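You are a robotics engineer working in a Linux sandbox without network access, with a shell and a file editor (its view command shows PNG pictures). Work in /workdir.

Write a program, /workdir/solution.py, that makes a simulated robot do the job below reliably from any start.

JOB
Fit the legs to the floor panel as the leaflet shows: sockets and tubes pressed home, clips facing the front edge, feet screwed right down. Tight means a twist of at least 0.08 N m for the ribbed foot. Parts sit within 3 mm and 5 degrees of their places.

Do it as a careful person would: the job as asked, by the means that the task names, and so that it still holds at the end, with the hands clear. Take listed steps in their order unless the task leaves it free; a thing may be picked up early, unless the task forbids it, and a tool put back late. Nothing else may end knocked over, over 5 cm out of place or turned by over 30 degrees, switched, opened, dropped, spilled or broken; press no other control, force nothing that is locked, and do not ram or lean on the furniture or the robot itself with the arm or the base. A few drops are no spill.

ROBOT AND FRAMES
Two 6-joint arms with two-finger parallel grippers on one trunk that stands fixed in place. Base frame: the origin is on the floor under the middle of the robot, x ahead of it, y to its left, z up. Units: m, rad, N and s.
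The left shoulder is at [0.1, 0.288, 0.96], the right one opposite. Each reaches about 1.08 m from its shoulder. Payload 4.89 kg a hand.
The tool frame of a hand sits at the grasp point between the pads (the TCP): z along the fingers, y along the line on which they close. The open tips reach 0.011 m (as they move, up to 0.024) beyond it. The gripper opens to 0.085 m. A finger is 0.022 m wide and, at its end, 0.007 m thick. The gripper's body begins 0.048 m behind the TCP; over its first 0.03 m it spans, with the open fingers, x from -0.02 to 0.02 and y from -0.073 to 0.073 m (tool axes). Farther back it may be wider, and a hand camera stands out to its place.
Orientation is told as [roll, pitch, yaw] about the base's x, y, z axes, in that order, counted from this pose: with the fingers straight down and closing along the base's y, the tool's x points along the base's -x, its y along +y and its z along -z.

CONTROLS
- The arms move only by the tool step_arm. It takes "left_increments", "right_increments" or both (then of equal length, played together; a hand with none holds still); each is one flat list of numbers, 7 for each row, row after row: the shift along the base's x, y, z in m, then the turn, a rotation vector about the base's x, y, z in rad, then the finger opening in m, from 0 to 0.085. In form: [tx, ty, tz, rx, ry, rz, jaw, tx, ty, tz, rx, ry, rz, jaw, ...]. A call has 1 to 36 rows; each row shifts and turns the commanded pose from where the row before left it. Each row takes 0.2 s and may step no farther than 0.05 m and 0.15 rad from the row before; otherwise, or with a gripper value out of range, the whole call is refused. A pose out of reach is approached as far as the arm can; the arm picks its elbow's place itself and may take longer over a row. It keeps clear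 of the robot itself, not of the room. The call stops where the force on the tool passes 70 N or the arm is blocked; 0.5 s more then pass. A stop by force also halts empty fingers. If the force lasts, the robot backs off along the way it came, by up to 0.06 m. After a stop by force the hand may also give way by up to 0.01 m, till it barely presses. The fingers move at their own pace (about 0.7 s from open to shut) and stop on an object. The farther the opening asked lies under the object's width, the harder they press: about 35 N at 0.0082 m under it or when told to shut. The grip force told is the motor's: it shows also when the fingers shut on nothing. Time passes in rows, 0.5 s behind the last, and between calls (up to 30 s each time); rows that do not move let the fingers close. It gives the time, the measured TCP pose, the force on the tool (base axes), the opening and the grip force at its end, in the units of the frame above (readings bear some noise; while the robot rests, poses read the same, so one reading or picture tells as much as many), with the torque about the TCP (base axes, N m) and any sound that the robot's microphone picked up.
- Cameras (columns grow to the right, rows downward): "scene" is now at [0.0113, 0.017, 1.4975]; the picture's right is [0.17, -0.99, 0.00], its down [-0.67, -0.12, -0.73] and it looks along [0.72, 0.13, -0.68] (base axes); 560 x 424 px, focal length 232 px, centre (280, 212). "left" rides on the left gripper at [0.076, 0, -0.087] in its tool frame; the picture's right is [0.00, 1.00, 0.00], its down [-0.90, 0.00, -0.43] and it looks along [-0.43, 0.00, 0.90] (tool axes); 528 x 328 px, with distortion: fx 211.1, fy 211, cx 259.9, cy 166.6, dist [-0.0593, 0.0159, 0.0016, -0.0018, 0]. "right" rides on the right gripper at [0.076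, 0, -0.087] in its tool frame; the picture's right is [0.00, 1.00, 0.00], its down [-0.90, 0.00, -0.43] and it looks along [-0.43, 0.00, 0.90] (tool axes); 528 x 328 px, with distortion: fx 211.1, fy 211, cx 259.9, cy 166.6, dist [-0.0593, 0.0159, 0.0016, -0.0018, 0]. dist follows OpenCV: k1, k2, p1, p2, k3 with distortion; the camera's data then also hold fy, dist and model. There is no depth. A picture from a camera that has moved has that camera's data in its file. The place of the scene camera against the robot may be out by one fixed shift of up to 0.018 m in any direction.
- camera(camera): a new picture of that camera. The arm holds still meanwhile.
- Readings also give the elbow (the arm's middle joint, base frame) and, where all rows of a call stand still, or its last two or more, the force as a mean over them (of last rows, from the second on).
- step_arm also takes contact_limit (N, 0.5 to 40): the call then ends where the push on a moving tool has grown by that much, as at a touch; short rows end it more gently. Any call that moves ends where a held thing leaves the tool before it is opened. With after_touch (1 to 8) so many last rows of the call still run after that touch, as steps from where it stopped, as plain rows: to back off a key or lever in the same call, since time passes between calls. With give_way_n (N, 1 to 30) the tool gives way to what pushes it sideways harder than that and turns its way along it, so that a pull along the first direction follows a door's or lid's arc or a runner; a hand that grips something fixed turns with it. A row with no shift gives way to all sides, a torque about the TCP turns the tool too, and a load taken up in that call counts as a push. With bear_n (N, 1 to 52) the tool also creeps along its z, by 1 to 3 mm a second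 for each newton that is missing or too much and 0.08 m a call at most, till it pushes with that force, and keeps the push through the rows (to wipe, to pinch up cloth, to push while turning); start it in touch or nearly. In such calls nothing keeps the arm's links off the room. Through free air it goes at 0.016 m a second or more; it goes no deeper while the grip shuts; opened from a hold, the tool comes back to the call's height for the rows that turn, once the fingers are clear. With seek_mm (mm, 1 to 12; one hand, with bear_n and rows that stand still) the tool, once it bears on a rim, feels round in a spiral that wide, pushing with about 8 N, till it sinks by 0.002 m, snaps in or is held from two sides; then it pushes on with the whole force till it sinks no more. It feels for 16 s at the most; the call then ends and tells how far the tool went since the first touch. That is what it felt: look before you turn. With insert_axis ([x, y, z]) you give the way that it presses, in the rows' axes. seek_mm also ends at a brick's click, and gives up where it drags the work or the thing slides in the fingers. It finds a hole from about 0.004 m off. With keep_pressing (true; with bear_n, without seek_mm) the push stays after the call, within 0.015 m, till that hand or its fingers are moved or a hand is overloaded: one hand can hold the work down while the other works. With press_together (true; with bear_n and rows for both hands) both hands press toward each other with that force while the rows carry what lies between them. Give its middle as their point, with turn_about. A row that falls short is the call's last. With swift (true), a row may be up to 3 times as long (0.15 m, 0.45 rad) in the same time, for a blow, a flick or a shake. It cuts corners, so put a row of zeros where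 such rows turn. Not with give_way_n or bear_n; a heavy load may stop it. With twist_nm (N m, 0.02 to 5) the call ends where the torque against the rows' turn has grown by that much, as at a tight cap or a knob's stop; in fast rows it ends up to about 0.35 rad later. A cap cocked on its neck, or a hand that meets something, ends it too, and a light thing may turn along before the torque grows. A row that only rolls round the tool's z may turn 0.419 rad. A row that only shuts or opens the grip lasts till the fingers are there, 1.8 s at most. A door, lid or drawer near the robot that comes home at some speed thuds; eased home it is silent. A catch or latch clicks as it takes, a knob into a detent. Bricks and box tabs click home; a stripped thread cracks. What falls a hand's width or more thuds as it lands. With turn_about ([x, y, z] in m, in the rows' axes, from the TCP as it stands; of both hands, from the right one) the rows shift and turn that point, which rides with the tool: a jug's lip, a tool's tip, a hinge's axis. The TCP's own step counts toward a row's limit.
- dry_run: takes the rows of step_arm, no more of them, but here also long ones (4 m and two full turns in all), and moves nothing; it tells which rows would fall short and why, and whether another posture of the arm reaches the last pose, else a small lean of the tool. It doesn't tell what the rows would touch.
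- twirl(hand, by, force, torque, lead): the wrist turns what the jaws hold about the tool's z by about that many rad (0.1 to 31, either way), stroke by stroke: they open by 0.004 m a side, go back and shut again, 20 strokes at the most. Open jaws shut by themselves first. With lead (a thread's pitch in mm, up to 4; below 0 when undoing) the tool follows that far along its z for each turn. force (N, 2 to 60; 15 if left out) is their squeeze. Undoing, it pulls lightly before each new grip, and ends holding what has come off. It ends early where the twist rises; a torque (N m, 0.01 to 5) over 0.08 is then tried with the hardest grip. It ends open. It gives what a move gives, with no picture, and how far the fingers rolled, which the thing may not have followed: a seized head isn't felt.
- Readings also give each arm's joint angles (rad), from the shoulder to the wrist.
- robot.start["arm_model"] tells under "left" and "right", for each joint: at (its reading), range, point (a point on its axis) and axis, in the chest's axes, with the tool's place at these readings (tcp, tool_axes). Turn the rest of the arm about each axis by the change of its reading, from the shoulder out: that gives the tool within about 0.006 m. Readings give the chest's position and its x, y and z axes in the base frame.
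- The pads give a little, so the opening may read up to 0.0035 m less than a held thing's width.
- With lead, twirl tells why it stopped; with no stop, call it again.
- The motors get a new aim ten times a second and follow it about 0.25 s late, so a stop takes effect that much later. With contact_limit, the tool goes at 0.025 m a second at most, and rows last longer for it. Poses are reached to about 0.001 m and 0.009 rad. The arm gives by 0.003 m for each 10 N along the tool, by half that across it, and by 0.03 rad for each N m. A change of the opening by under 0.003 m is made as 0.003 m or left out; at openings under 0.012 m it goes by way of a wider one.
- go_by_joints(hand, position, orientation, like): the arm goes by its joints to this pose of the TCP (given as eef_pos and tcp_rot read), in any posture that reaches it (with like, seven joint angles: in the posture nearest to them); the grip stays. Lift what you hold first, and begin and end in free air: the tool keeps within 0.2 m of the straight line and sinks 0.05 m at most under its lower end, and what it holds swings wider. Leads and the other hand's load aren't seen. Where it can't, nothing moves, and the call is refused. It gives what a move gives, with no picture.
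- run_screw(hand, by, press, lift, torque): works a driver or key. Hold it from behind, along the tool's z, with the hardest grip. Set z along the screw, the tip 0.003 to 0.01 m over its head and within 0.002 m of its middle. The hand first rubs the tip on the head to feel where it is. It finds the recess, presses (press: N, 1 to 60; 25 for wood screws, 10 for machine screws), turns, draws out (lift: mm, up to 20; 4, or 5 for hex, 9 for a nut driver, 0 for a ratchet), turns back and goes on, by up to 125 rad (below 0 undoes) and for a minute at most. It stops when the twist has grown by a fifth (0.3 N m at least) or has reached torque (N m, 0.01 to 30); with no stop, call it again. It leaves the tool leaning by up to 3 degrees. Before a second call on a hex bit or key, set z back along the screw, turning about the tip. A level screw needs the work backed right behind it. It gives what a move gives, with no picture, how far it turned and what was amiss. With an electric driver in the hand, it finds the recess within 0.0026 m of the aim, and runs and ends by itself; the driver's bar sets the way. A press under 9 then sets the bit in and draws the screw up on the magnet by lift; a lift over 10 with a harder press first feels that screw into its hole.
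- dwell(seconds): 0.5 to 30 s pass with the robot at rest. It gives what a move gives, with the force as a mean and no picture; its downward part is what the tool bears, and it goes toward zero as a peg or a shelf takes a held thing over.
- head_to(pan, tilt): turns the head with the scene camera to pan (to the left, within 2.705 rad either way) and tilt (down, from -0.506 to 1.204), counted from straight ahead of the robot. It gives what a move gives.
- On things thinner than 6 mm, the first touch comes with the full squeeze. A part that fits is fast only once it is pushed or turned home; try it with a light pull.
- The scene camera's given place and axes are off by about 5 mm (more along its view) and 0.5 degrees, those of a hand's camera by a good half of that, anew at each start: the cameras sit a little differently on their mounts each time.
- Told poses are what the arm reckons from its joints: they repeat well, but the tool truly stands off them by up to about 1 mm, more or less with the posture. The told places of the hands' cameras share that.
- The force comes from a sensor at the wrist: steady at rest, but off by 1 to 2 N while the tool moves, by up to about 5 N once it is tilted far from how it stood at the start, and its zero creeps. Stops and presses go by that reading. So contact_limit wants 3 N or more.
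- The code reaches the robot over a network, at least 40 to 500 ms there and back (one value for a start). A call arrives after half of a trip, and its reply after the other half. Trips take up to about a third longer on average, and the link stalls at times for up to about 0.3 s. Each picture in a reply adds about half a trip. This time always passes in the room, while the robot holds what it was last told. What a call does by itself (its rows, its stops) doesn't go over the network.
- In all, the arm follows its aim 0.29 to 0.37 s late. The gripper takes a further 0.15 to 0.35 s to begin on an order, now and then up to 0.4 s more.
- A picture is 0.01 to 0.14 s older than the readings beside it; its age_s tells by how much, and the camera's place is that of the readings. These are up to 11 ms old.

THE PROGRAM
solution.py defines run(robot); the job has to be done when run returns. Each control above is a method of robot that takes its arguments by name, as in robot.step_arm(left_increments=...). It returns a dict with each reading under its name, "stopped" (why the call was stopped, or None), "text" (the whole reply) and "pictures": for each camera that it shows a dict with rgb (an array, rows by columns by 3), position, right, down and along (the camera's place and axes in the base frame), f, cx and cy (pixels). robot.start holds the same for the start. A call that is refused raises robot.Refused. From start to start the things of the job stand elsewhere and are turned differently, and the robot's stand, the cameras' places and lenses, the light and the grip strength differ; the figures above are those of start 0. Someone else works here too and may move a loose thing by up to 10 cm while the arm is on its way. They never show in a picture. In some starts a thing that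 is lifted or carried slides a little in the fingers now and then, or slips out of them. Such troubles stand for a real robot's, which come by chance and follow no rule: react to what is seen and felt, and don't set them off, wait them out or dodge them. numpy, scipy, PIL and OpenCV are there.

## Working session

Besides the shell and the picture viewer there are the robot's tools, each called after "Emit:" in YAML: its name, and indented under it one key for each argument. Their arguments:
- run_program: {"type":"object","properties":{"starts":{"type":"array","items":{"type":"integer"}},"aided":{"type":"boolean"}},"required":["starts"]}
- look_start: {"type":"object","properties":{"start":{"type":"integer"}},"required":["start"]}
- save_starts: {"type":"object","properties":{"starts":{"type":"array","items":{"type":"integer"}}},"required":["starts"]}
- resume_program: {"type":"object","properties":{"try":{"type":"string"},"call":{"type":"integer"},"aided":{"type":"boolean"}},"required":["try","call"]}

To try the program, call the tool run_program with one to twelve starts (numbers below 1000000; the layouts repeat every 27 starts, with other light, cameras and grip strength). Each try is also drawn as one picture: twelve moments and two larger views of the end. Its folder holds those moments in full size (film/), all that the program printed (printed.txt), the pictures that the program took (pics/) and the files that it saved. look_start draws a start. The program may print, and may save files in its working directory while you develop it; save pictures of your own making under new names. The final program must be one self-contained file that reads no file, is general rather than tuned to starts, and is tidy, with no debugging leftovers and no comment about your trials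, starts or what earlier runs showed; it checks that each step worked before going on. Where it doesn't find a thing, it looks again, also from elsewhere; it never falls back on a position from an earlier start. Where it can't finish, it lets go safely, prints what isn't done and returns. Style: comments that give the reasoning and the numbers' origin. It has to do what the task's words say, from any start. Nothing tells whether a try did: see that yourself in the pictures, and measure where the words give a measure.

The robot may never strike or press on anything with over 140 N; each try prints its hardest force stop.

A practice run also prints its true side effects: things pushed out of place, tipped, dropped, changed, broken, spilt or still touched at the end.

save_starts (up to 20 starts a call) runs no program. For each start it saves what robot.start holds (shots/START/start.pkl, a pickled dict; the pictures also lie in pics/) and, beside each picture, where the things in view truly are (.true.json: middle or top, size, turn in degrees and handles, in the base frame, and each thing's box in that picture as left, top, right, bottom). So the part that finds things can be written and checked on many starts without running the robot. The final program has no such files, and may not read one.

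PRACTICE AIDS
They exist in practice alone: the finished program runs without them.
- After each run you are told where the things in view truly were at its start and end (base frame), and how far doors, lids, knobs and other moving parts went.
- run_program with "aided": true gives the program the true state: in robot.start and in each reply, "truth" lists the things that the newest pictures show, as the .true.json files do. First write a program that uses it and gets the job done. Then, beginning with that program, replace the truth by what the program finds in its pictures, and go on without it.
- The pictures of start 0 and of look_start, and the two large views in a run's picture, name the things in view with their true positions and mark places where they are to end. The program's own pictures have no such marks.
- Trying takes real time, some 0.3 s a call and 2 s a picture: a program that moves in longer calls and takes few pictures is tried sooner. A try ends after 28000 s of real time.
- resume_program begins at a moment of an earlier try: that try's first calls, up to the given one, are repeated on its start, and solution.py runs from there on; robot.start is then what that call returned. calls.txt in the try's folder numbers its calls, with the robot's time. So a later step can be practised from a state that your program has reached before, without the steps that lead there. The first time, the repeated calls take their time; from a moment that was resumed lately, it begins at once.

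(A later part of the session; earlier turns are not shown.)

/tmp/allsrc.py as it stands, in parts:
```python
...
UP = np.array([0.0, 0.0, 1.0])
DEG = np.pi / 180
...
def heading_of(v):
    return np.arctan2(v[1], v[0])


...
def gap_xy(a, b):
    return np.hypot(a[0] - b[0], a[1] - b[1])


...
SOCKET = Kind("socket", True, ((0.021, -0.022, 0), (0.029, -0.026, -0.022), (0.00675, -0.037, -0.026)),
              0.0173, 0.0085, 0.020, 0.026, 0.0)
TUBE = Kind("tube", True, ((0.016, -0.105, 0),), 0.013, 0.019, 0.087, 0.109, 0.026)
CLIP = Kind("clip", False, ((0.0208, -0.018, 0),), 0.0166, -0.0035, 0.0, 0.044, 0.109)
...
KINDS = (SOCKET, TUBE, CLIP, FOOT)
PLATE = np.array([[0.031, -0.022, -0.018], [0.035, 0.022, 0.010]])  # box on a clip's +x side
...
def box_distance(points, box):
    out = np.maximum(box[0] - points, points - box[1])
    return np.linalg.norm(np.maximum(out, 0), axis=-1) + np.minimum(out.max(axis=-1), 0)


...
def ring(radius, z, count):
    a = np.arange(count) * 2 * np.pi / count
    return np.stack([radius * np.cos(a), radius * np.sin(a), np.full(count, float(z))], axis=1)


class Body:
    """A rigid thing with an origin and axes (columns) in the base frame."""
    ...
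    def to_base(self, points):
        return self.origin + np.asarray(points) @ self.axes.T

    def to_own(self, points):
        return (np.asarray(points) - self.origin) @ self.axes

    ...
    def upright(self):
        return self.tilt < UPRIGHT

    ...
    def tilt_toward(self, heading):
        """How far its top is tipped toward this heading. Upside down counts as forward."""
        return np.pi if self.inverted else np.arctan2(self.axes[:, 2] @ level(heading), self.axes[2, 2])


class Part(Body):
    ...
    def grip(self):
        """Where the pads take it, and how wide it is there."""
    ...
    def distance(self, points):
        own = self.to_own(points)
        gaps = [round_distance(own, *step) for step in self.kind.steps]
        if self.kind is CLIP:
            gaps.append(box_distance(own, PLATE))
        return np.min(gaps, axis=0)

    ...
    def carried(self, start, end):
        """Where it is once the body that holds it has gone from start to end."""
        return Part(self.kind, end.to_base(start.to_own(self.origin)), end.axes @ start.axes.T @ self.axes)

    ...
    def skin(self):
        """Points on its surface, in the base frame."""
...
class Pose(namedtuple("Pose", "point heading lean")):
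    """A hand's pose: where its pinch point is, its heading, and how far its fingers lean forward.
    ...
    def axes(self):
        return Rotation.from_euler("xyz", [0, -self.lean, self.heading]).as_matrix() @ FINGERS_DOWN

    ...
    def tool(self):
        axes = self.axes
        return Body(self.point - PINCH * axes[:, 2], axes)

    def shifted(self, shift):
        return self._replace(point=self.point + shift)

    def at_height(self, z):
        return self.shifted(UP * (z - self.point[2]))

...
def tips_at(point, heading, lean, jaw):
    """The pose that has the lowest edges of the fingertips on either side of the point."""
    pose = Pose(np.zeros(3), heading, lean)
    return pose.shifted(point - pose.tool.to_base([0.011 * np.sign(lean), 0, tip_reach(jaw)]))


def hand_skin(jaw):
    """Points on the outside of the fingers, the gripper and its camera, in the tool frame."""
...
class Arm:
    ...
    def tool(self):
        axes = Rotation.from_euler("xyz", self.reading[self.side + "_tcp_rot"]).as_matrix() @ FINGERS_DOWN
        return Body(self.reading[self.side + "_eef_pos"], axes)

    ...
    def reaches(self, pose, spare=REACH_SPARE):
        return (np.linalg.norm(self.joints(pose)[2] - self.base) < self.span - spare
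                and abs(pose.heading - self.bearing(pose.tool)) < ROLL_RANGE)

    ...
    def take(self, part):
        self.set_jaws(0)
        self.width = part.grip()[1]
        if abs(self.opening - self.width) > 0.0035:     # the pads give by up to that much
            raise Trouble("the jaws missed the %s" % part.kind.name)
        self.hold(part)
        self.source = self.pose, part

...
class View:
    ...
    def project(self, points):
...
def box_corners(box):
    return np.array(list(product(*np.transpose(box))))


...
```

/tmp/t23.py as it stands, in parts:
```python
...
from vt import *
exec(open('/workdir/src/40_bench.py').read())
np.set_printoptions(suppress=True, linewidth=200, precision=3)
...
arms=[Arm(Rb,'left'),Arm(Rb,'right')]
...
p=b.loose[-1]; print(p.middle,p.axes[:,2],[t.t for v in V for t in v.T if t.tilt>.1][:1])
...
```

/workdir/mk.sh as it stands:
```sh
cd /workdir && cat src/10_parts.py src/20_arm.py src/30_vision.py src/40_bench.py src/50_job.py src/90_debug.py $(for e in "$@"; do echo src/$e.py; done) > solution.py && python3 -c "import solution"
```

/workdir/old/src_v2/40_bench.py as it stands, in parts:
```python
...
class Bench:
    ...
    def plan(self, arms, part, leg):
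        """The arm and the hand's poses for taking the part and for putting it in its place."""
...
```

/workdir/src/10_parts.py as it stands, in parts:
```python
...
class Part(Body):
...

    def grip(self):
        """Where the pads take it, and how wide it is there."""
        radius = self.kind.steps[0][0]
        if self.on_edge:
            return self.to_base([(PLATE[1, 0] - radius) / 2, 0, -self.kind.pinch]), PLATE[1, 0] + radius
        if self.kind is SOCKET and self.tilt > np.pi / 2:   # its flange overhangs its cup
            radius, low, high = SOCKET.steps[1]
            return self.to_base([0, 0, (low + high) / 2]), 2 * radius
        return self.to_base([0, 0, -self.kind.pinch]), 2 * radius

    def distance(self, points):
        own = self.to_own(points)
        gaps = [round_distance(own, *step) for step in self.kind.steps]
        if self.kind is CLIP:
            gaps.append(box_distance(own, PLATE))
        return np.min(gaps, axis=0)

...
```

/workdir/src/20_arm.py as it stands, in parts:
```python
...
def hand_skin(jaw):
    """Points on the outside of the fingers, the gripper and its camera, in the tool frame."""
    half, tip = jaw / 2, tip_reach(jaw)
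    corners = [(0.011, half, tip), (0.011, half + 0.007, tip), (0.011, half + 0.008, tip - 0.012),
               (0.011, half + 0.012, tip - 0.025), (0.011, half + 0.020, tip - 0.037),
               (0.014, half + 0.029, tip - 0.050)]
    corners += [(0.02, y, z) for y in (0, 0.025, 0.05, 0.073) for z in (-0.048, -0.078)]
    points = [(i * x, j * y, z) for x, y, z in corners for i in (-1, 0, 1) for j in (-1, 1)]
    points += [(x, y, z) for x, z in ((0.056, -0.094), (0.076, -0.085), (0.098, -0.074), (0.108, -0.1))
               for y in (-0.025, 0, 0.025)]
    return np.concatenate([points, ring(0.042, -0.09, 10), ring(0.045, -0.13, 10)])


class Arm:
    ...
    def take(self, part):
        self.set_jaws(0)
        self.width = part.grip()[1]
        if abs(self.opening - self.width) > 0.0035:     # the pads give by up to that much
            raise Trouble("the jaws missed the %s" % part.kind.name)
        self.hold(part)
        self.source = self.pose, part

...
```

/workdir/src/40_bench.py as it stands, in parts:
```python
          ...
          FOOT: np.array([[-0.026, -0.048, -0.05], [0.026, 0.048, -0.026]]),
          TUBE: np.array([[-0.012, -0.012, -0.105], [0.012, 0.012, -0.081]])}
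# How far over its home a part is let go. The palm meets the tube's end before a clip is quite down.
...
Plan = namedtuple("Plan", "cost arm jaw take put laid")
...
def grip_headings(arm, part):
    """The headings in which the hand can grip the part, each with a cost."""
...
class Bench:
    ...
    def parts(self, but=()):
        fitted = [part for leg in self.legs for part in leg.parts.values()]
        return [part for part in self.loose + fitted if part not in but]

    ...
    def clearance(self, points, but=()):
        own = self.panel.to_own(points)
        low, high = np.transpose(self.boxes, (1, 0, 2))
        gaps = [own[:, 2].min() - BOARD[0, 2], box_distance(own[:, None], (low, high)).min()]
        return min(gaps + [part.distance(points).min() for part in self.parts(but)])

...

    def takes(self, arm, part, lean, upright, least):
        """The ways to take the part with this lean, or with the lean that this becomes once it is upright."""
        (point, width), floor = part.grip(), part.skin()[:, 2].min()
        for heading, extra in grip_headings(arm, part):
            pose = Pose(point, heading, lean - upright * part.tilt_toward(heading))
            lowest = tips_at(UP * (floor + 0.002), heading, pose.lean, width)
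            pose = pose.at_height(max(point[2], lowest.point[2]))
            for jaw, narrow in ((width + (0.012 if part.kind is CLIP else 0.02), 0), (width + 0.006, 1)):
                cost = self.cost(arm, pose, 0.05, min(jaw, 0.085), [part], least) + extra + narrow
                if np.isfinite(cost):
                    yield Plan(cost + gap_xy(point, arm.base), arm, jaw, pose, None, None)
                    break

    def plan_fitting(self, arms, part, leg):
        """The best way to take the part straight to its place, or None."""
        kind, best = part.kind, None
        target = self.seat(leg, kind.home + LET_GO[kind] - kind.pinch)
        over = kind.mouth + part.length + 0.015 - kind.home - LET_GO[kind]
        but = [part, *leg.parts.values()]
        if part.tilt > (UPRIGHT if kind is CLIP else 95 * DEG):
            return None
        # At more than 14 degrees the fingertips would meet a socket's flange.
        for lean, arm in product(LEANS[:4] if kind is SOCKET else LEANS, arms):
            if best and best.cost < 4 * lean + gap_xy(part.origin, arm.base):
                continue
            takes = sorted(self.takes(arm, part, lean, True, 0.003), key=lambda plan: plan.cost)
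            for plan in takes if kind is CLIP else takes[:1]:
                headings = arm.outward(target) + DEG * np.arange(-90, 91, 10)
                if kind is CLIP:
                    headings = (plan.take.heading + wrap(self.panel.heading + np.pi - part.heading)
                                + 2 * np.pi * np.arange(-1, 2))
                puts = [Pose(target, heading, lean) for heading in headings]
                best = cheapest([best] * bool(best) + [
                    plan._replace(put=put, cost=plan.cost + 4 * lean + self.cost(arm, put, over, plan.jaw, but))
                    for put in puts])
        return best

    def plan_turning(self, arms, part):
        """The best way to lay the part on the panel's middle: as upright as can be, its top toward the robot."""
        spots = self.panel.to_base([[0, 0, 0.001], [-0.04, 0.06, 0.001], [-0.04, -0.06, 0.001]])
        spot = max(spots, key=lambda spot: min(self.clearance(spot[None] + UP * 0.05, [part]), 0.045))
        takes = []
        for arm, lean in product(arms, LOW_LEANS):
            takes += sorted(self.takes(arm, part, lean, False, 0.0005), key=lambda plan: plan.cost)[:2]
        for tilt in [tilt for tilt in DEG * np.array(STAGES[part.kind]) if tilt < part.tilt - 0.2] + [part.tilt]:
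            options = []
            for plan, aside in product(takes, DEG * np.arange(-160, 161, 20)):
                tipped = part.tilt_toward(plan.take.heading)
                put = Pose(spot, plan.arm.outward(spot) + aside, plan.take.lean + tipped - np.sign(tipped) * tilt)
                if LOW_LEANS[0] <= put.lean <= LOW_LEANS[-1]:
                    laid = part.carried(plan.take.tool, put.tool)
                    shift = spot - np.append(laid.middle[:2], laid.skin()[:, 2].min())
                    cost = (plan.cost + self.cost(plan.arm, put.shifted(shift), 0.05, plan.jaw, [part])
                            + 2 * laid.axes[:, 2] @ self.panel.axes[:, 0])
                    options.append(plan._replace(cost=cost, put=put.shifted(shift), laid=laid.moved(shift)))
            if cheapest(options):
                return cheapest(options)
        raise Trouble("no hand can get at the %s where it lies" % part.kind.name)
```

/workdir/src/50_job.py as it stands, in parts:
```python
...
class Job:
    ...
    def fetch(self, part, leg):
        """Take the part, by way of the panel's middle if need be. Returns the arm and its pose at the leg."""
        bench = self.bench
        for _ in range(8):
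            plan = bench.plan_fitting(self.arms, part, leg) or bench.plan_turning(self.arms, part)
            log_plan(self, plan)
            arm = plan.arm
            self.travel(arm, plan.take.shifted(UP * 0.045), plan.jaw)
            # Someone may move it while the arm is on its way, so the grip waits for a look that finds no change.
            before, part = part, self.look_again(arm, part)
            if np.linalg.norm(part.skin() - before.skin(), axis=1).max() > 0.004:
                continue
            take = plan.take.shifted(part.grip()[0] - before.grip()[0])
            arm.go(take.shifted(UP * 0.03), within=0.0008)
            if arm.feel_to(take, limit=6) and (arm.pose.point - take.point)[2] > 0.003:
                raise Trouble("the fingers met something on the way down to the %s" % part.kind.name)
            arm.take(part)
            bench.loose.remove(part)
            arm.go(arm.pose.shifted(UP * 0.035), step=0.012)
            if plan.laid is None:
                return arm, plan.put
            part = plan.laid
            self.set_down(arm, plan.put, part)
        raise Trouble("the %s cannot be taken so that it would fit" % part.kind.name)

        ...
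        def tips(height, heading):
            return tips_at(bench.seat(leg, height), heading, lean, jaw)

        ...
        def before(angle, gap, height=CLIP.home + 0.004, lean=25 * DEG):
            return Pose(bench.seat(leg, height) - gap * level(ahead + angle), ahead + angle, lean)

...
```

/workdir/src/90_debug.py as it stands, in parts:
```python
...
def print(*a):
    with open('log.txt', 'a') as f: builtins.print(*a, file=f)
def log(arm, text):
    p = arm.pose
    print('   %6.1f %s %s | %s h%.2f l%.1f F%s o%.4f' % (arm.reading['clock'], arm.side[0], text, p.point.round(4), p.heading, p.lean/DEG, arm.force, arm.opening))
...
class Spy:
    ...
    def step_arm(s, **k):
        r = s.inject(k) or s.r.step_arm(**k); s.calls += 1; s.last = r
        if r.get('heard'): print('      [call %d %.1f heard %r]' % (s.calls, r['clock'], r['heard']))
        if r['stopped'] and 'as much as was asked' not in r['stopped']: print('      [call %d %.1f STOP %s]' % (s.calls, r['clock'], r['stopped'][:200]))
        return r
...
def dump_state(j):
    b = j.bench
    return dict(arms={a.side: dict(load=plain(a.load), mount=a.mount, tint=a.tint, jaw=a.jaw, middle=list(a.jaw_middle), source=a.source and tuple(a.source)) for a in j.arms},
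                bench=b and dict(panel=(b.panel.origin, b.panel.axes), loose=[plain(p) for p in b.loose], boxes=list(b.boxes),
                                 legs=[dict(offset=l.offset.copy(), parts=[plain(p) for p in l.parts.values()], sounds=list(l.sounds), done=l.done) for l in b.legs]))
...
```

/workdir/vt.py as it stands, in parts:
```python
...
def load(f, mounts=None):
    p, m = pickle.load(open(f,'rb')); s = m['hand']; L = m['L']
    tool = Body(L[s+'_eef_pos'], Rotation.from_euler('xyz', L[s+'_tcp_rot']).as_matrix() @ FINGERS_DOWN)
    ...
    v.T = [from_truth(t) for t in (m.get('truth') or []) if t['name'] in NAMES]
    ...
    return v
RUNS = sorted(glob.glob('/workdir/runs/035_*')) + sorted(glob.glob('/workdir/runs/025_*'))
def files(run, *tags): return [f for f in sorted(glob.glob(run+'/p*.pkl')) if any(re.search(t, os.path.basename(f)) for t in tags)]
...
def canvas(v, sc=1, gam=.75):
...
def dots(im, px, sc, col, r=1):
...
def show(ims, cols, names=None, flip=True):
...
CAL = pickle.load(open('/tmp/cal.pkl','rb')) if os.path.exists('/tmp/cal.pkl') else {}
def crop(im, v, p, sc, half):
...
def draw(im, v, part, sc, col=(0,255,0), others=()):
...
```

```bash
cd /workdir && cat > ed.py <<'EOF'
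def sub(path, pairs):
    s = open(path).read()
    for a, b in pairs:
        assert s.count(a) == 1, (path, s.count(a), a)
        s = s.replace(a, b)
    open(path, 'w').write(s)
def between(path, start, end, new):
    s = open(path).read(); i = s.index(start); j = s.index(end, i) if end else len(s)
    open(path, 'w').write(s[:i] + new + s[j:])
P,A,V,B,J,D = ('/workdir/src/%s.py' % n for n in ('10_parts','20_arm','30_vision','40_bench','50_job','90_debug'))
EOF
./py - <<'EOF'
from ed import *
between(P, "    def grip(self):", "    def distance(self, points):", '''    def grips(self):
        """The points at which the pads can take it, the one for fitting it first, and its width there."""
        radius, points = self.kind.steps[0][0], [[0, 0, -self.kind.pinch]]
        if self.on_edge:
            return self.to_base([[(PLATE[1, 0] - radius) / 2, 0, -CLIP.pinch]]), PLATE[1, 0] + radius
        if self.kind is SOCKET and self.tilt > np.pi / 2:   # its flange overhangs its cup
            radius, low, high = SOCKET.steps[1]
            points = [[0, 0, (low + high) / 2]]
        if self.kind is TUBE and not self.upright:
            points += [[0, 0, -share * self.length] for share in (0.5, 0.8)]
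        return self.to_base(points), 2 * radius

''')
sub(A, [("part.grip()[1]", "part.grips()[1]")])
sub(J, [("plan.take.shifted(part.grip()[0] - before.grip()[0])", "plan.take.shifted(part.carried(before, part).to_base(before.to_own(plan.take.point)) * 0)")])
sub(J, [("plan.take.shifted(part.carried(before, part).to_base(before.to_own(plan.take.point)) * 0)", "plan.take._replace(point=part.to_base(before.to_own(plan.take.point)))")])
between(B, "    def takes(self", "    def plan_fitting(", '''    def takes(self, arm, part, lean, fitting):
        """The ways to take the part with this lean or, for fitting it, to have this lean once it is upright."""
        (points, width), floor = part.grips(), part.skin()[:, 2].min()
        palm = hand_skin(width)[hand_skin(width)[:, 2] < -0.04]
        for point, (heading, extra) in product(points[:1] if fitting else points, grip_headings(arm, part)):
            pose = Pose(point, heading, lean - fitting * part.tilt_toward(heading))
            pose = pose.at_height(max(point[2], tips_at(UP * (floor + 0.002), heading, pose.lean, width).point[2]))
            if part.distance(pose.tool.to_base(palm)).min() < 0.004:
                continue
            # A part that is hemmed in is taken with the jaws barely open, and first moved into the open.
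            for jaw, narrow in ((width + (0.012 if part.kind is CLIP else 0.02), 0), (width + 0.006, 1)):
                cost = self.cost(arm, pose, 0.05, jaw, [part], 0.003 if fitting else 0.001) + extra + narrow
                if np.isfinite(cost):
                    yield Plan(cost + gap_xy(point, arm.base), arm, jaw, pose, None, None)
                    break

''')
sub(B, [("self.takes(arm, part, lean, True, 0.003)", "self.takes(arm, part, lean, True)"), ("self.takes(arm, part, lean, False, 0.0005), key=lambda plan: plan.cost)[:2]", "self.takes(arm, part, lean, False), key=lambda plan: plan.cost)[:3]")])
EOF
sh mk.sh; ./py /tmp/t23.py
```

```text
[0.97 0.92 0.9  0.81 0.94 0.93 0.92 0.92 0.97 0.96 0.95 0.37 0.97 0.97] 10.430227279663086
[0.97 0.92 0.9  0.81 0.94 0.93 0.92 0.92 0.97 0.96 0.95 0.37 0.97 0.97 0.75] 12.971338987350464
[0.897 0.379 0.767] [-0.992 -0.129  0.011] [{'name': 'leg tube', 'centre': [0.896, 0.38, 0.768], 'size': [0.032, 0.032, 0.105], 'yaw': -83.0, 'tilt': 90, 'foot_top_z': [0.751, 0.785]}]Traceback (most recent call last):
  File "/tmp/t23.py", line 21, in <module>
    t0=time.time(); pl=b.plan_fitting(arms,p,b.legs[0]) or b.plan_turning(arms,p)
                                                           ~~~~~~~~~~~~~~^^^^^^^^
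  File "<string>", line 251, in plan_turning
vt.Trouble: no hand can get at the tube where it lies
```

```bash
cd /workdir && sed -n '1,/^f = lambda/p' /tmp/t23.py > /tmp/t24.py && cat >> /tmp/t24.py <<'EOF'
pickle.dump(([(q.kind.name,q.origin,q.axes) for q in b.loose],b.boxes,b.panel.origin),open('/tmp/kit.pkl','wb'))
arm=arms[0]; pts,w=p.grips()
for pt in pts:
  for h in (heading_of(p.axes[:,2])+np.pi,):
    for lean in DEG*np.array([-10,0,10,20,30]):
        pose=Pose(pt,h,lean); skin=hand_skin(.038); P=pose.tool.to_base(skin); hi=P[:,2]>pt[2]-.003
        own=b.panel.to_own(P[hi]); bx=[box_distance(own,x).min() for x in b.boxes]; ps=[(q.distance(P[hi]).min(),q.kind.name) for q in b.parts([p])]
        print(pt,round(lean/DEG),arm.reaches(pose),arm.reaches(pose.shifted(UP*.05),.007),'box %d %.1f'%(np.argmin(bx),1000*min(bx)),'part %.1f %s'%(1000*min(ps)[0],min(ps)[1]),'tips %.1f'%(1000*(b.clearance(P+UP*.003,[p])+.003)))
im=canvas(V[2],2.5,.8); draw(im,V[2],p,2.5,others=b.parts([p])); im2=canvas(V[3],2.5,.8); draw(im2,V[3],p,2.5,others=b.parts([p]))
show([crop(im,V[2],p.middle,2.5,100),crop(im2,V[3],p.middle,2.5,100)],2)
EOF
./py /tmp/t24.py
```

```text
[0.97 0.92 0.9  0.81 0.94 0.93 0.92 0.92 0.97 0.96 0.95 0.37 0.97 0.97] 12.633246183395386
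[0.97 0.92 0.9  0.81 0.94 0.93 0.92 0.92 0.97 0.96 0.95 0.37 0.97 0.97 0.75] 15.47018313407898
[0.897 0.379 0.767] [-0.992 -0.129  0.011] [{'name': 'leg tube', 'centre': [0.896, 0.38, 0.768], 'size': [0.032, 0.032, 0.105], 'yaw': -83.0, 'tilt': 90, 'foot_top_z': [0.751, 0.785]}]
[0.863 0.375 0.768] -10 True True box 1 -1.9 part 8.1 foot tips -1.0
[0.863 0.375 0.768] 0 True True box 1 -0.6 part 5.2 foot tips -0.8
[0.863 0.375 0.768] 10 True True box 1 -2.5 part 2.2 foot tips -0.5
[0.863 0.375 0.768] 20 True True box 1 -0.6 part -1.6 foot tips -0.2
[0.863 0.375 0.768] 30 True True box 15 -0.8 part -5.3 foot tips -0.7
[0.897 0.379 0.767] -10 True True box 20 0.7 part 2.5 tube tips 3.4
[0.897 0.379 0.767] 0 True True box 1 -0.4 part 6.0 tube tips 2.6
[0.897 0.379 0.767] 10 True True box 1 -0.4 part 9.4 socket tips 0.8
[0.897 0.379 0.767] 20 True True box 1 1.0 part 7.7 socket tips -0.6
[0.897 0.379 0.767] 30 True True box 1 1.0 part 7.5 socket tips -0.7
[0.928 0.383 0.767] -10 False False box 20 -5.7 part 4.3 tube tips -4.1
[0.928 0.383 0.767] 0 True True box 20 -7.6 part 2.4 tube tips -4.4
[0.928 0.383 0.767] 10 True True box 20 -8.8 part 4.2 tube tips -3.6
[0.928 0.383 0.767] 20 True True box 20 -4.6 part 2.5 tube tips -5.4
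[0.928 0.383 0.767] 30 True True box 20 -4.7 part 6.6 tube tips -6.9
```

View /tmp/m.png

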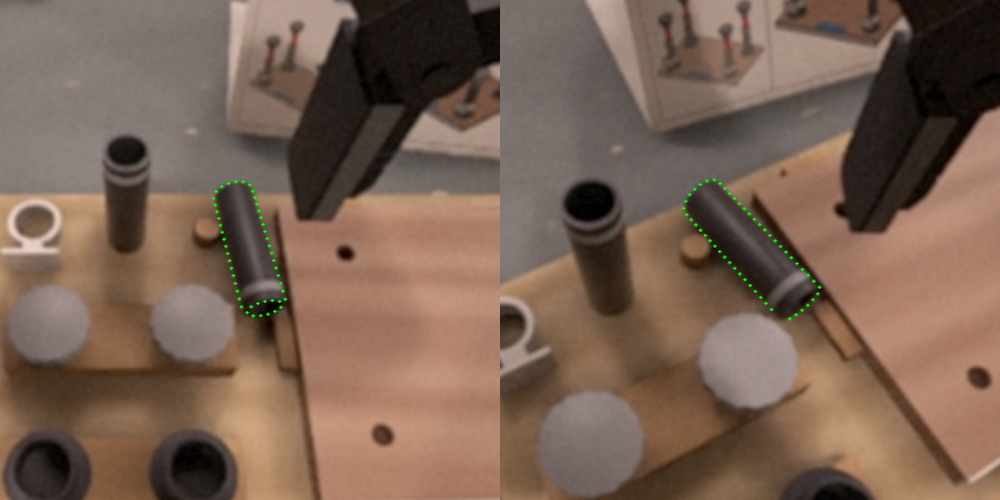

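```bash
cd /workdir && cat > /tmp/t25.py <<'EOF'
from vt import *
import geo
R=[r for r in RUNS if r.endswith('start7')][0]
V=[load(f,CAL[R][2]) for f in files(R,'survey','cal')]; panel=Body(*CAL[R][:2])
ims=[]
for v in [v for v in V if v.side=='left'][:7]:
    im=canvas(v,2,.8)
    for box in (np.array([[-.03,.182,-.018],[.03,.194,-.006]]),np.array([[-.127,-.03,-.018],[-.115,.03,-.006]]),np.array([[.115,-.03,-.018],[.127,.03,-.006]])):
        dots(im,v.project(panel.to_base(box_corners(box))),2,(0,255,0),1.2)
    for z in (-.018,.006): dots(im,v.project(panel.to_base(ring(.012,z,12)+[.095,.24,0])),2,(0,0,255),1)
    ims.append(crop(im,v,panel.to_base([0,.13,0]),2,165))
show([ims[i] for i in (2,4,5,6)],2)
EOF
./py /tmp/t25.py
```

```text
(no output)
```

View /tmp/m.png

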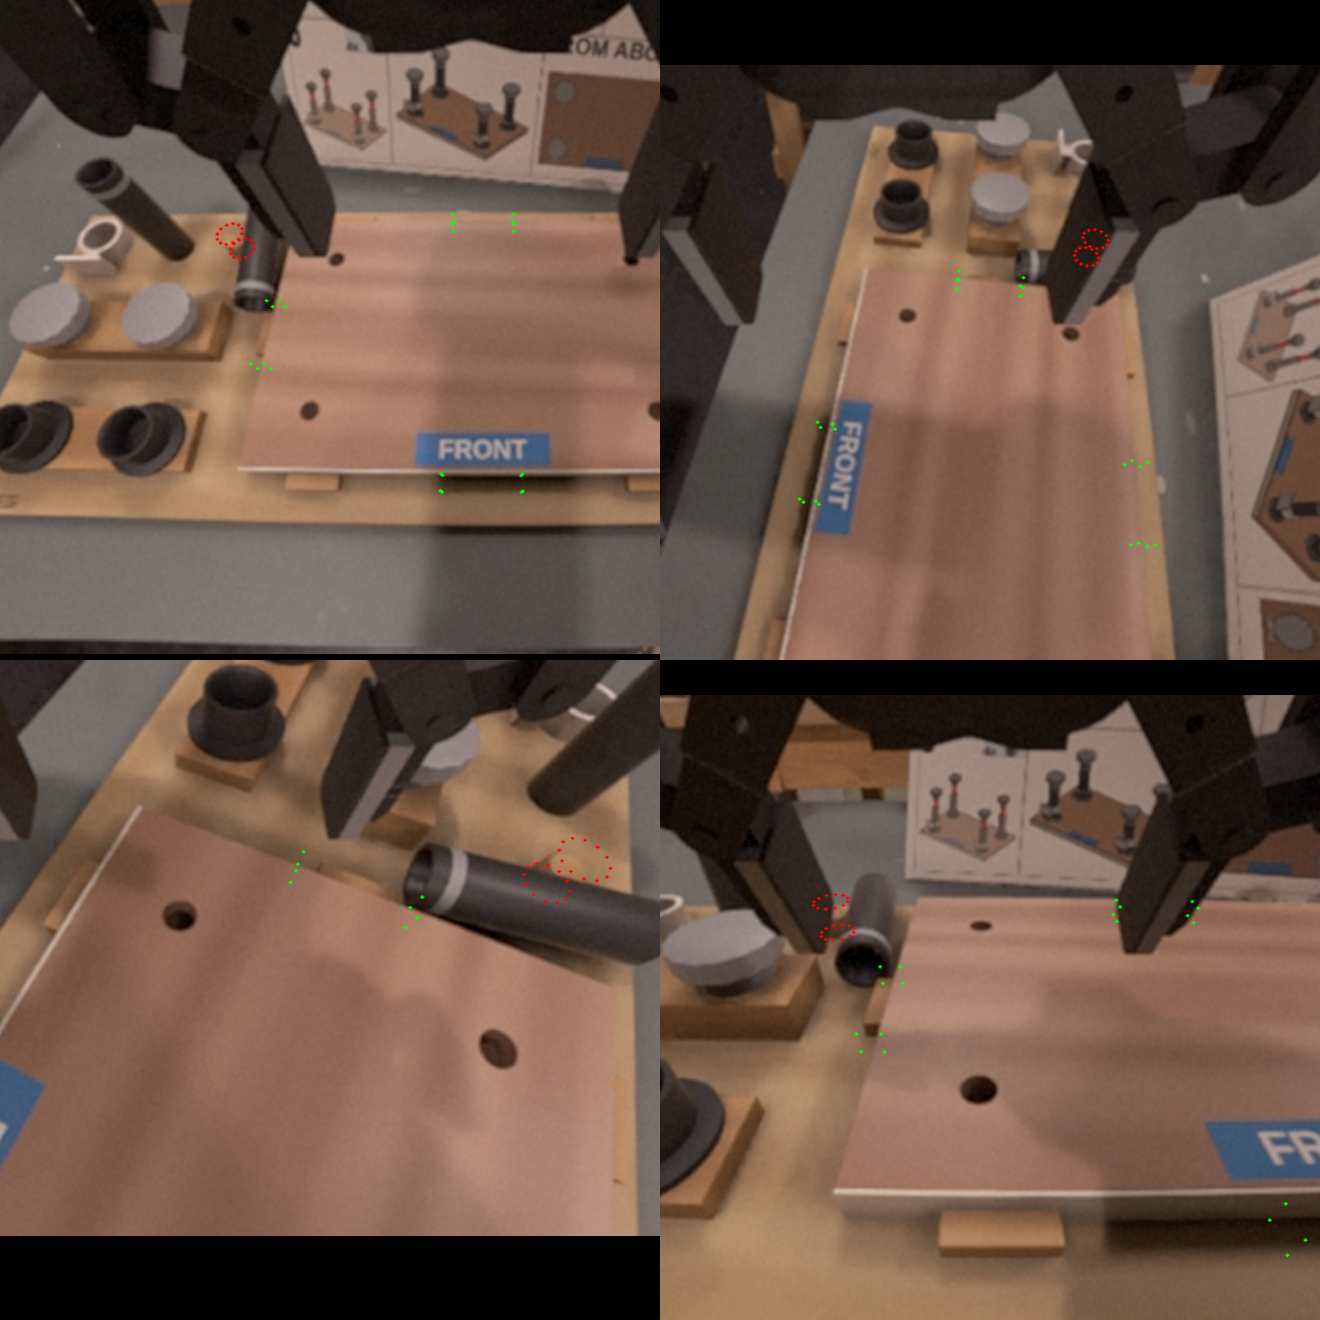

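```bash
cd /workdir && ./py - <<'EOF'
from ed import *
sub(B, [("[0.012, 0.012, -0.081]", "[0.012, 0.012, -0.09]"),
('''        for point, (heading, extra) in product(points[:1] if fitting else points, grip_headings(arm, part)):
            pose = Pose(point, heading, lean - fitting * part.tilt_toward(heading))
            pose = pose.at_height(max(point[2], tips_at(UP * (floor + 0.002), heading, pose.lean, width).point[2]))
            if part.distance(pose.tool.to_base(palm)).min() < 0.004:
                continue
            # A part that is hemmed in is taken with the jaws barely open, and first moved into the open.
            for jaw, narrow in ((width + (0.012 if part.kind is CLIP else 0.02), 0), (width + 0.006, 1)):
                cost = self.cost(arm, pose, 0.05, jaw, [part], 0.003 if fitting else 0.001) + extra + narrow
                if np.isfinite(cost):
                    yield Plan(cost + gap_xy(point, arm.base), arm, jaw, pose, None, None)
                    break
''', '''        # How much wider than the part the jaws open, how much higher they take it, and the cost of that.
        # A part that is hemmed in can still be moved into the open with the very tips.
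        ways = [(0.012 if part.kind is CLIP else 0.02, 0, 0), (0.008, 0, 0.5)]
        ways += [] if fitting or part.upright else [(0.006, 0.005, 1)]
        for point, (heading, askew) in product(points[:1] if fitting else points, grip_headings(arm, part)):
            low = Pose(point, heading, lean - fitting * part.tilt_toward(heading))
            if not arm.reaches(low) or part.distance(low.tool.to_base(palm)).min() < 0.004:
                continue
            for wider, higher, awkward in ways:
                lowest = tips_at(UP * (floor + 0.002), heading, low.lean, width)
                pose = low.at_height(max(point[2] + higher, lowest.point[2]))
                cost = self.cost(arm, pose, 0.05, width + wider, [part], 0.003 if fitting else 0.001)
                if np.isfinite(cost):
                    yield Plan(cost + askew + awkward + gap_xy(point, arm.base), arm, width + wider, pose, None, None)
                    break
''')])
sub(P, [("for share in (0.5, 0.8)]", "for share in (0.35, 0.5, 0.6, 0.75, 0.9)]")])
sub(A, [("(0.011, half + 0.007, tip), (0.011, half + 0.008, tip - 0.012),\n               (0.011, half + 0.012, tip - 0.025), (0.011, half + 0.020, tip - 0.037),\n               (0.014,",
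 "(0.011, half + 0.007, tip), (0.011, half + 0.0075, tip - 0.006),\n               (0.011, half + 0.008, tip - 0.012), (0.011, half + 0.012, tip - 0.025),\n               (0.011, half + 0.020, tip - 0.037), (0.014,")])
EOF
sh mk.sh; ./py /tmp/t23.py
```

```text
[0.97 0.92 0.9  0.81 0.94 0.93 0.92 0.92 0.97 0.96 0.95 0.37 0.97 0.97] 10.911229848861694
[0.97 0.92 0.9  0.81 0.94 0.93 0.92 0.92 0.97 0.96 0.95 0.37 0.97 0.97 0.75] 13.597928047180176
[0.897 0.379 0.767] [-0.992 -0.129  0.011] [{'name': 'leg tube', 'centre': [0.896, 0.38, 0.768], 'size': [0.032, 0.032, 0.105], 'yaw': -83.0, 'tilt': 90, 'foot_top_z': [0.751, 0.785]}]
left 3.910795537575204 0.038 [0.897 0.379 0.772] h7 l35 [0.823 0.174 0.823] h62 l-54 (array([0.82 , 0.169, 0.822]), array([ 0., -0.,  1.])) 0.7223217487335205
left 1.2233178437380703 0.052000000000000005 [0.82  0.169 0.856] h-8 l6 [0.89  0.034 0.859] h-15 l6 None 0.10544300079345703
```

```bash
cd /workdir && cat > src/exp_drop.py <<'EOF'

# test rig: let one part of each kind go somewhere on its way
def inject(s, k):
    if not hasattr(s, 'plan'):
        rng = np.random.default_rng(int(s.start['pictures']['scene']['rgb'].sum()) + SEED)
        s.plan = {(kind, int(rng.integers(2 * (kind is CLIP), 4))): int(rng.integers(1, 22)) for kind in KINDS}; s.rows = 0
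    arm = [a for a in s.job.arms if a.load is not None]
    if not arm or s.step is None: s.rows = 0; return None
    arm = arm[0]; key = arm.side + '_increments'; step = (s.step[0], s.job.bench.legs.index(s.step[1]))
    if key not in k or step not in s.plan: return None
    rows = np.reshape(k[key], (-1, 7)); m = s.plan[step] - s.rows; s.rows += len(rows)
    if m >= len(rows): return None
    del s.plan[step]; rows = rows[:m + 3].copy(); rows[max(m - 2, 0):, 6] = arm.width + .007
    r = s.r.step_arm(**{key: [float(v) for v in rows.ravel()]}); print('   INJECTED drop', r[arm.side + '_eef_pos'], r.get('heard'), r['stopped'])
    r = s.r.step_arm(**{key: [0, 0, 0, 0, 0, 0, 0.0]}); s.calls += 1
    return dict(r, stopped='the held thing left the tool (injected)')
Spy.inject = inject
SEED = 0
EOF
sh mk.sh
```

```text
(no output)
```

Emit:
run_program:
  starts: [7]
  aided: true

```text
start 7: the program crashed; ended at 112 s after 42 calls; force stops 0; side effects: legs socket2 is still touched; picture: runs/038_start7/film.png
truly, at the start (base frame, m): plinth clip middle [0.913, 0.548, 0.766], turned -90.0 degrees; plinth clip middle [0.935, -0.225, 0.766], turned -146.0 degrees; leg socket middle [0.727, 0.432, 0.771], turned -90.0 degrees; leg tube middle [0.896, 0.38, 0.768], turned -83.0 degrees; ribbed foot middle [0.82, 0.432, 0.778], turned -90.0 degrees; leg socket middle [0.727, 0.527, 0.771], turned -90.0 degrees; leg tube middle [0.915, 0.475, 0.804], turned -90.0 degrees; ribbed foot middle [0.82, 0.527, 0.778], turned -90.0 degrees; leg socket middle [0.727, -0.092, 0.771], turned -90.0 degrees; leg tube middle [0.915, -0.07, 0.804], turned -90.0 degrees; ribbed foot middle [0.82, -0.092, 0.778], turned -90.0 degrees; leg socket middle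 [0.727, -0.187, 0.771], turned -90.0 degrees; leg tube middle [0.915, -0.135, 0.804], turned -90.0 degrees; ribbed foot middle [0.82, -0.187, 0.778], turned -90.0 degrees
truly, at the end (base frame, m): plinth clip middle [0.935, -0.225, 0.766], turned -146.0 degrees; leg socket middle [0.901, 0.033, 0.852], turned -85.0 degrees; leg tube middle [0.915, -0.07, 0.804], turned -90.0 degrees; ribbed foot middle [0.82, -0.092, 0.778], turned -90.0 degrees; leg socket middle [0.727, -0.187, 0.771], turned -90.0 degrees; leg tube middle [0.915, -0.135, 0.804], turned -90.0 degrees; ribbed foot middle [0.82, -0.187, 0.778], turned -90.0 degrees; unit floor panel middle [0.82, 0.17, 0.761], turned -90.0 degrees; leg kit board middle [0.815, 0.17, 0.758], turned -90.0 degrees; leg leaflet middle [1.109, 0.16, 0.873], turned -97.0 degrees
Traceback (most recent call last):
  File "solution.py", line 1727, in run
    make_job(robot).run()
    ~~~~~~~~~~~~~~~~~~~^^
  File "solution.py", line 1628, in run
    undone = self.build()
  File "solution.py", line 1621, in build
    legs = [leg for leg in legs if self.attempt(self.fit, leg, kind)]
                                   ~~~~~~~~~~~~^^^^^^^^^^^^^^^^^^^^^
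  File "solution.py", line 1609, in attempt
    step(leg, *more)
    ~~~~^^^^^^^^^^^^
  File "solution.py", line 1564, in fit
    self.place(kind, leg)
    ~~~~~~~~~~^^^^^^^^^^^
  File "solution.py", line 1356, in place
    zero = self.insert(arm, leg, put)
  File "solution.py", line 1336, in insert
    put = self.aim(arm, leg, put)
  File "solution.py", line 1319, in aim
    view = arm.look()
  File "solution.py", line 329, in look
    picture = self.robot.camera(camera=self.side)["pictures"][self.side]
              ~~~~~~~~~~~~~~~~~^^^^^^^^^^^^^^^^^^
  File "solution.py", line 1712, in camera
    pickle.dump((r['pictures'][camera], dict(truth=s.truth, hand=camera, call=s.calls, extra=s.extra(), L={k: v for k, v in s.last.items() if k not in ('pictures', 'truth', 'arm_model')})), open('p%03d_%s.pkl' % (s.n, s.tag), 'wb'))
    ~~~~~~~~~~~^^^^^^^^^^^^^^^^^^^^^^^^^^^^^^^^^^^^^^^^^^^^^^^^^^^^^^^^^^^^^^^^^^^^^^^^^^^^^^^^^^^^^^^^^^^^^^^^^^^^^^^^^^^^^^^^^^^^^^^^^^^^^^^^^^^^^^^^^^^^^^^^^^^^^^^^^^^^^^^^^^^^^^^^^^^^^^^^^^^^^^^^^^^^^^^^^^^^^^^^^^^^^^^^^^^^^^^^^
_pickle.PicklingError: Can't pickle <class '<run_path>.Pose'>: import of module '<run_path>' failed
```

```bash
cd /workdir && sed -i 's/, source=a.source and tuple(a.source))/)/' src/90_debug.py && sh mk.sh && cat > lg.sh <<'EOF'
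# short digest of the logs of a run number
for r in /workdir/runs/$1_*; do echo "== $r"; grep -E "Trouble|STOP|NONE|thud|INJECT|PLAN|STOCK|  loose|  true|on leg|set down|peck [1-9]|Not done|All four" $r/log.txt | cut -c1-${2:-170}
grep -E "twist|gripped|tight|left .* sank|SIDE|^foot|VARIANT|heard" $r/log.txt | sed -n '/^foot/,$p' | awk '{ if ($3=="twist") {n++; t=$4} else if ($3=="left") printf "."; else if ($3=="gripped") {n=0; t=0} else if ($3=="SIDE") printf "[side]"; else if ($1=="foot") printf " | "; else if ($1=="VARIANT") printf "%s:", $2; else if ($0 ~ /heard/) printf "%s", ($0 ~ /pop/ ? "P" : ($0 ~ /snap/ ? "S" : "?")); else printf "(%d:%s %s)", n,t,substr($4,1,1) }'; echo; done
EOF
```

```text
(no output)
```

Emit:
run_program:
  starts: [7]
  aided: true

```text
start 7: the program ran to its end; ended at 1370 s after 584 calls; force stops 0; side effects: none; picture: runs/039_start7/film.png
truly, at the start (base frame, m): plinth clip middle [0.913, 0.548, 0.766], turned -90.0 degrees; plinth clip middle [0.935, -0.225, 0.766], turned -146.0 degrees; leg socket middle [0.727, 0.432, 0.771], turned -90.0 degrees; leg tube middle [0.896, 0.38, 0.768], turned -83.0 degrees; ribbed foot middle [0.82, 0.432, 0.778], turned -90.0 degrees; leg socket middle [0.727, 0.527, 0.771], turned -90.0 degrees; leg tube middle [0.915, 0.475, 0.804], turned -90.0 degrees; ribbed foot middle [0.82, 0.527, 0.778], turned -90.0 degrees; leg socket middle [0.727, -0.092, 0.771], turned -90.0 degrees; leg tube middle [0.915, -0.07, 0.804], turned -90.0 degrees; ribbed foot middle [0.82, -0.092, 0.778], turned -90.0 degrees; leg socket middle [0.727, -0.187, 0.771], turned -90.0 degrees; leg tube middle [0.915, -0.135, 0.804], turned -90.0 degrees; ribbed foot middle [0.82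, -0.187, 0.778], turned -90.0 degrees
truly, at the end (base frame, m): plinth clip middle [0.743, 0.306, 0.81], turned -91.0 degrees; plinth clip middle [0.742, 0.035, 0.81], turned -89.0 degrees; leg socket middle [0.89, 0.306, 0.778], turned -99.0 degrees; leg tube middle [0.89, 0.036, 0.827], turned 49.0 degrees; ribbed foot middle [0.89, 0.306, 0.881], turned -101.0 degrees; leg socket middle [0.75, 0.306, 0.778], turned -107.0 degrees; leg tube middle [0.89, 0.306, 0.827], turned -103.0 degrees; ribbed foot middle [0.75, 0.306, 0.881], turned 178.0 degrees; leg socket middle [0.89, 0.036, 0.778], turned -77.0 degrees; leg tube middle [0.75, 0.036, 0.827], turned 150.0 degrees; ribbed foot middle [0.89, 0.036, 0.881], turned -91.0 degrees; leg socket middle [0.75, 0.036, 0.778], turned -76.0 degrees; leg tube middle [0.75, 0.306, 0.827], turned -137.0 degrees; ribbed foot middle [0.75, 0.036, 0.881], turned -177.0 degrees
truly, parts that move: laser bracket slides from 0 (shut) to 160 (open) mm: -0 at the start, -0 to -0 on the way, -0 at the end; laser pole crank turns from 0 (shut) to 2880 (open) degrees: -0 at the start, -0 to -0 on the way, -0 at the end
```

```bash
cd /workdir && sh lg.sh 039
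```

```text
== /workdir/runs/039_start7
   STOCK p015 missing [] [0.93 0.92 0.87 0.83 0.9  0.9  0.88 0.87 0.93 0.93 0.89 0.28 0.94 0.94 0.72] cpu 22
      loose clip [ 0.939 -0.231  0.76 ] err [ 0.3 -0.4 -0.6] tilt 0.0/0 dyaw -0.2
      loose clip [0.921 0.548 0.76 ] err [ 1.4 -0.2 -0.6] tilt 0.0/0 dyaw -0.3
      loose tube [0.897 0.38  0.767] err [ 0.5  0.1 -0.7] tilt 90.0/90
      true leg tube [0.896, 0.38, 0.768] tilt 90 yaw -83.0
   PLAN left cost 4.0 jaw 0.052 take [0.938 0.386 0.769] h8 l35 put [0.821 0.172 0.781] h62 l-55 laid 0 cpu 25
    263.2 l set down 5.0 | [0.8214 0.1715 0.7858] h1.08 l-54.9 F[ 0.7 -1.  -1.2] o0.0316
      p035 on leg front right clip 0.63 h44.1 yaw 1.3 err [-0.4 -1.2 -0.6] tilt 0.0/0 dyaw 0.2
      p038 on leg front left clip 0.64 h44.1 yaw -6.3 err [ 0.2 -0.5 -0.6] tilt 0.0/0 dyaw -0.4
      p039 on leg front left clip 0.65 h44.0 yaw -0.4 err [ 0.4 -0.4 -0.7] tilt 0.0/0 dyaw 0.5
      p052 on leg front right clip 0.65 h43.9 yaw 1.1 err [ 0.3 -0.5 -0.8] tilt 0.0/0 dyaw -0.0
      p053 on leg front left clip 0.64 h44.1 yaw -0.7 err [-0.1 -1.1 -0.6] tilt 0.0/0 dyaw 0.2
All four legs are fitted.
 | ...PS..........(6:0.78 T).B:.PS.....(11:0.71 T) | C:P.S.P...........[side]S(13:0.76 T).D:P...S.P.........[side]S(14:0.53 T)
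```

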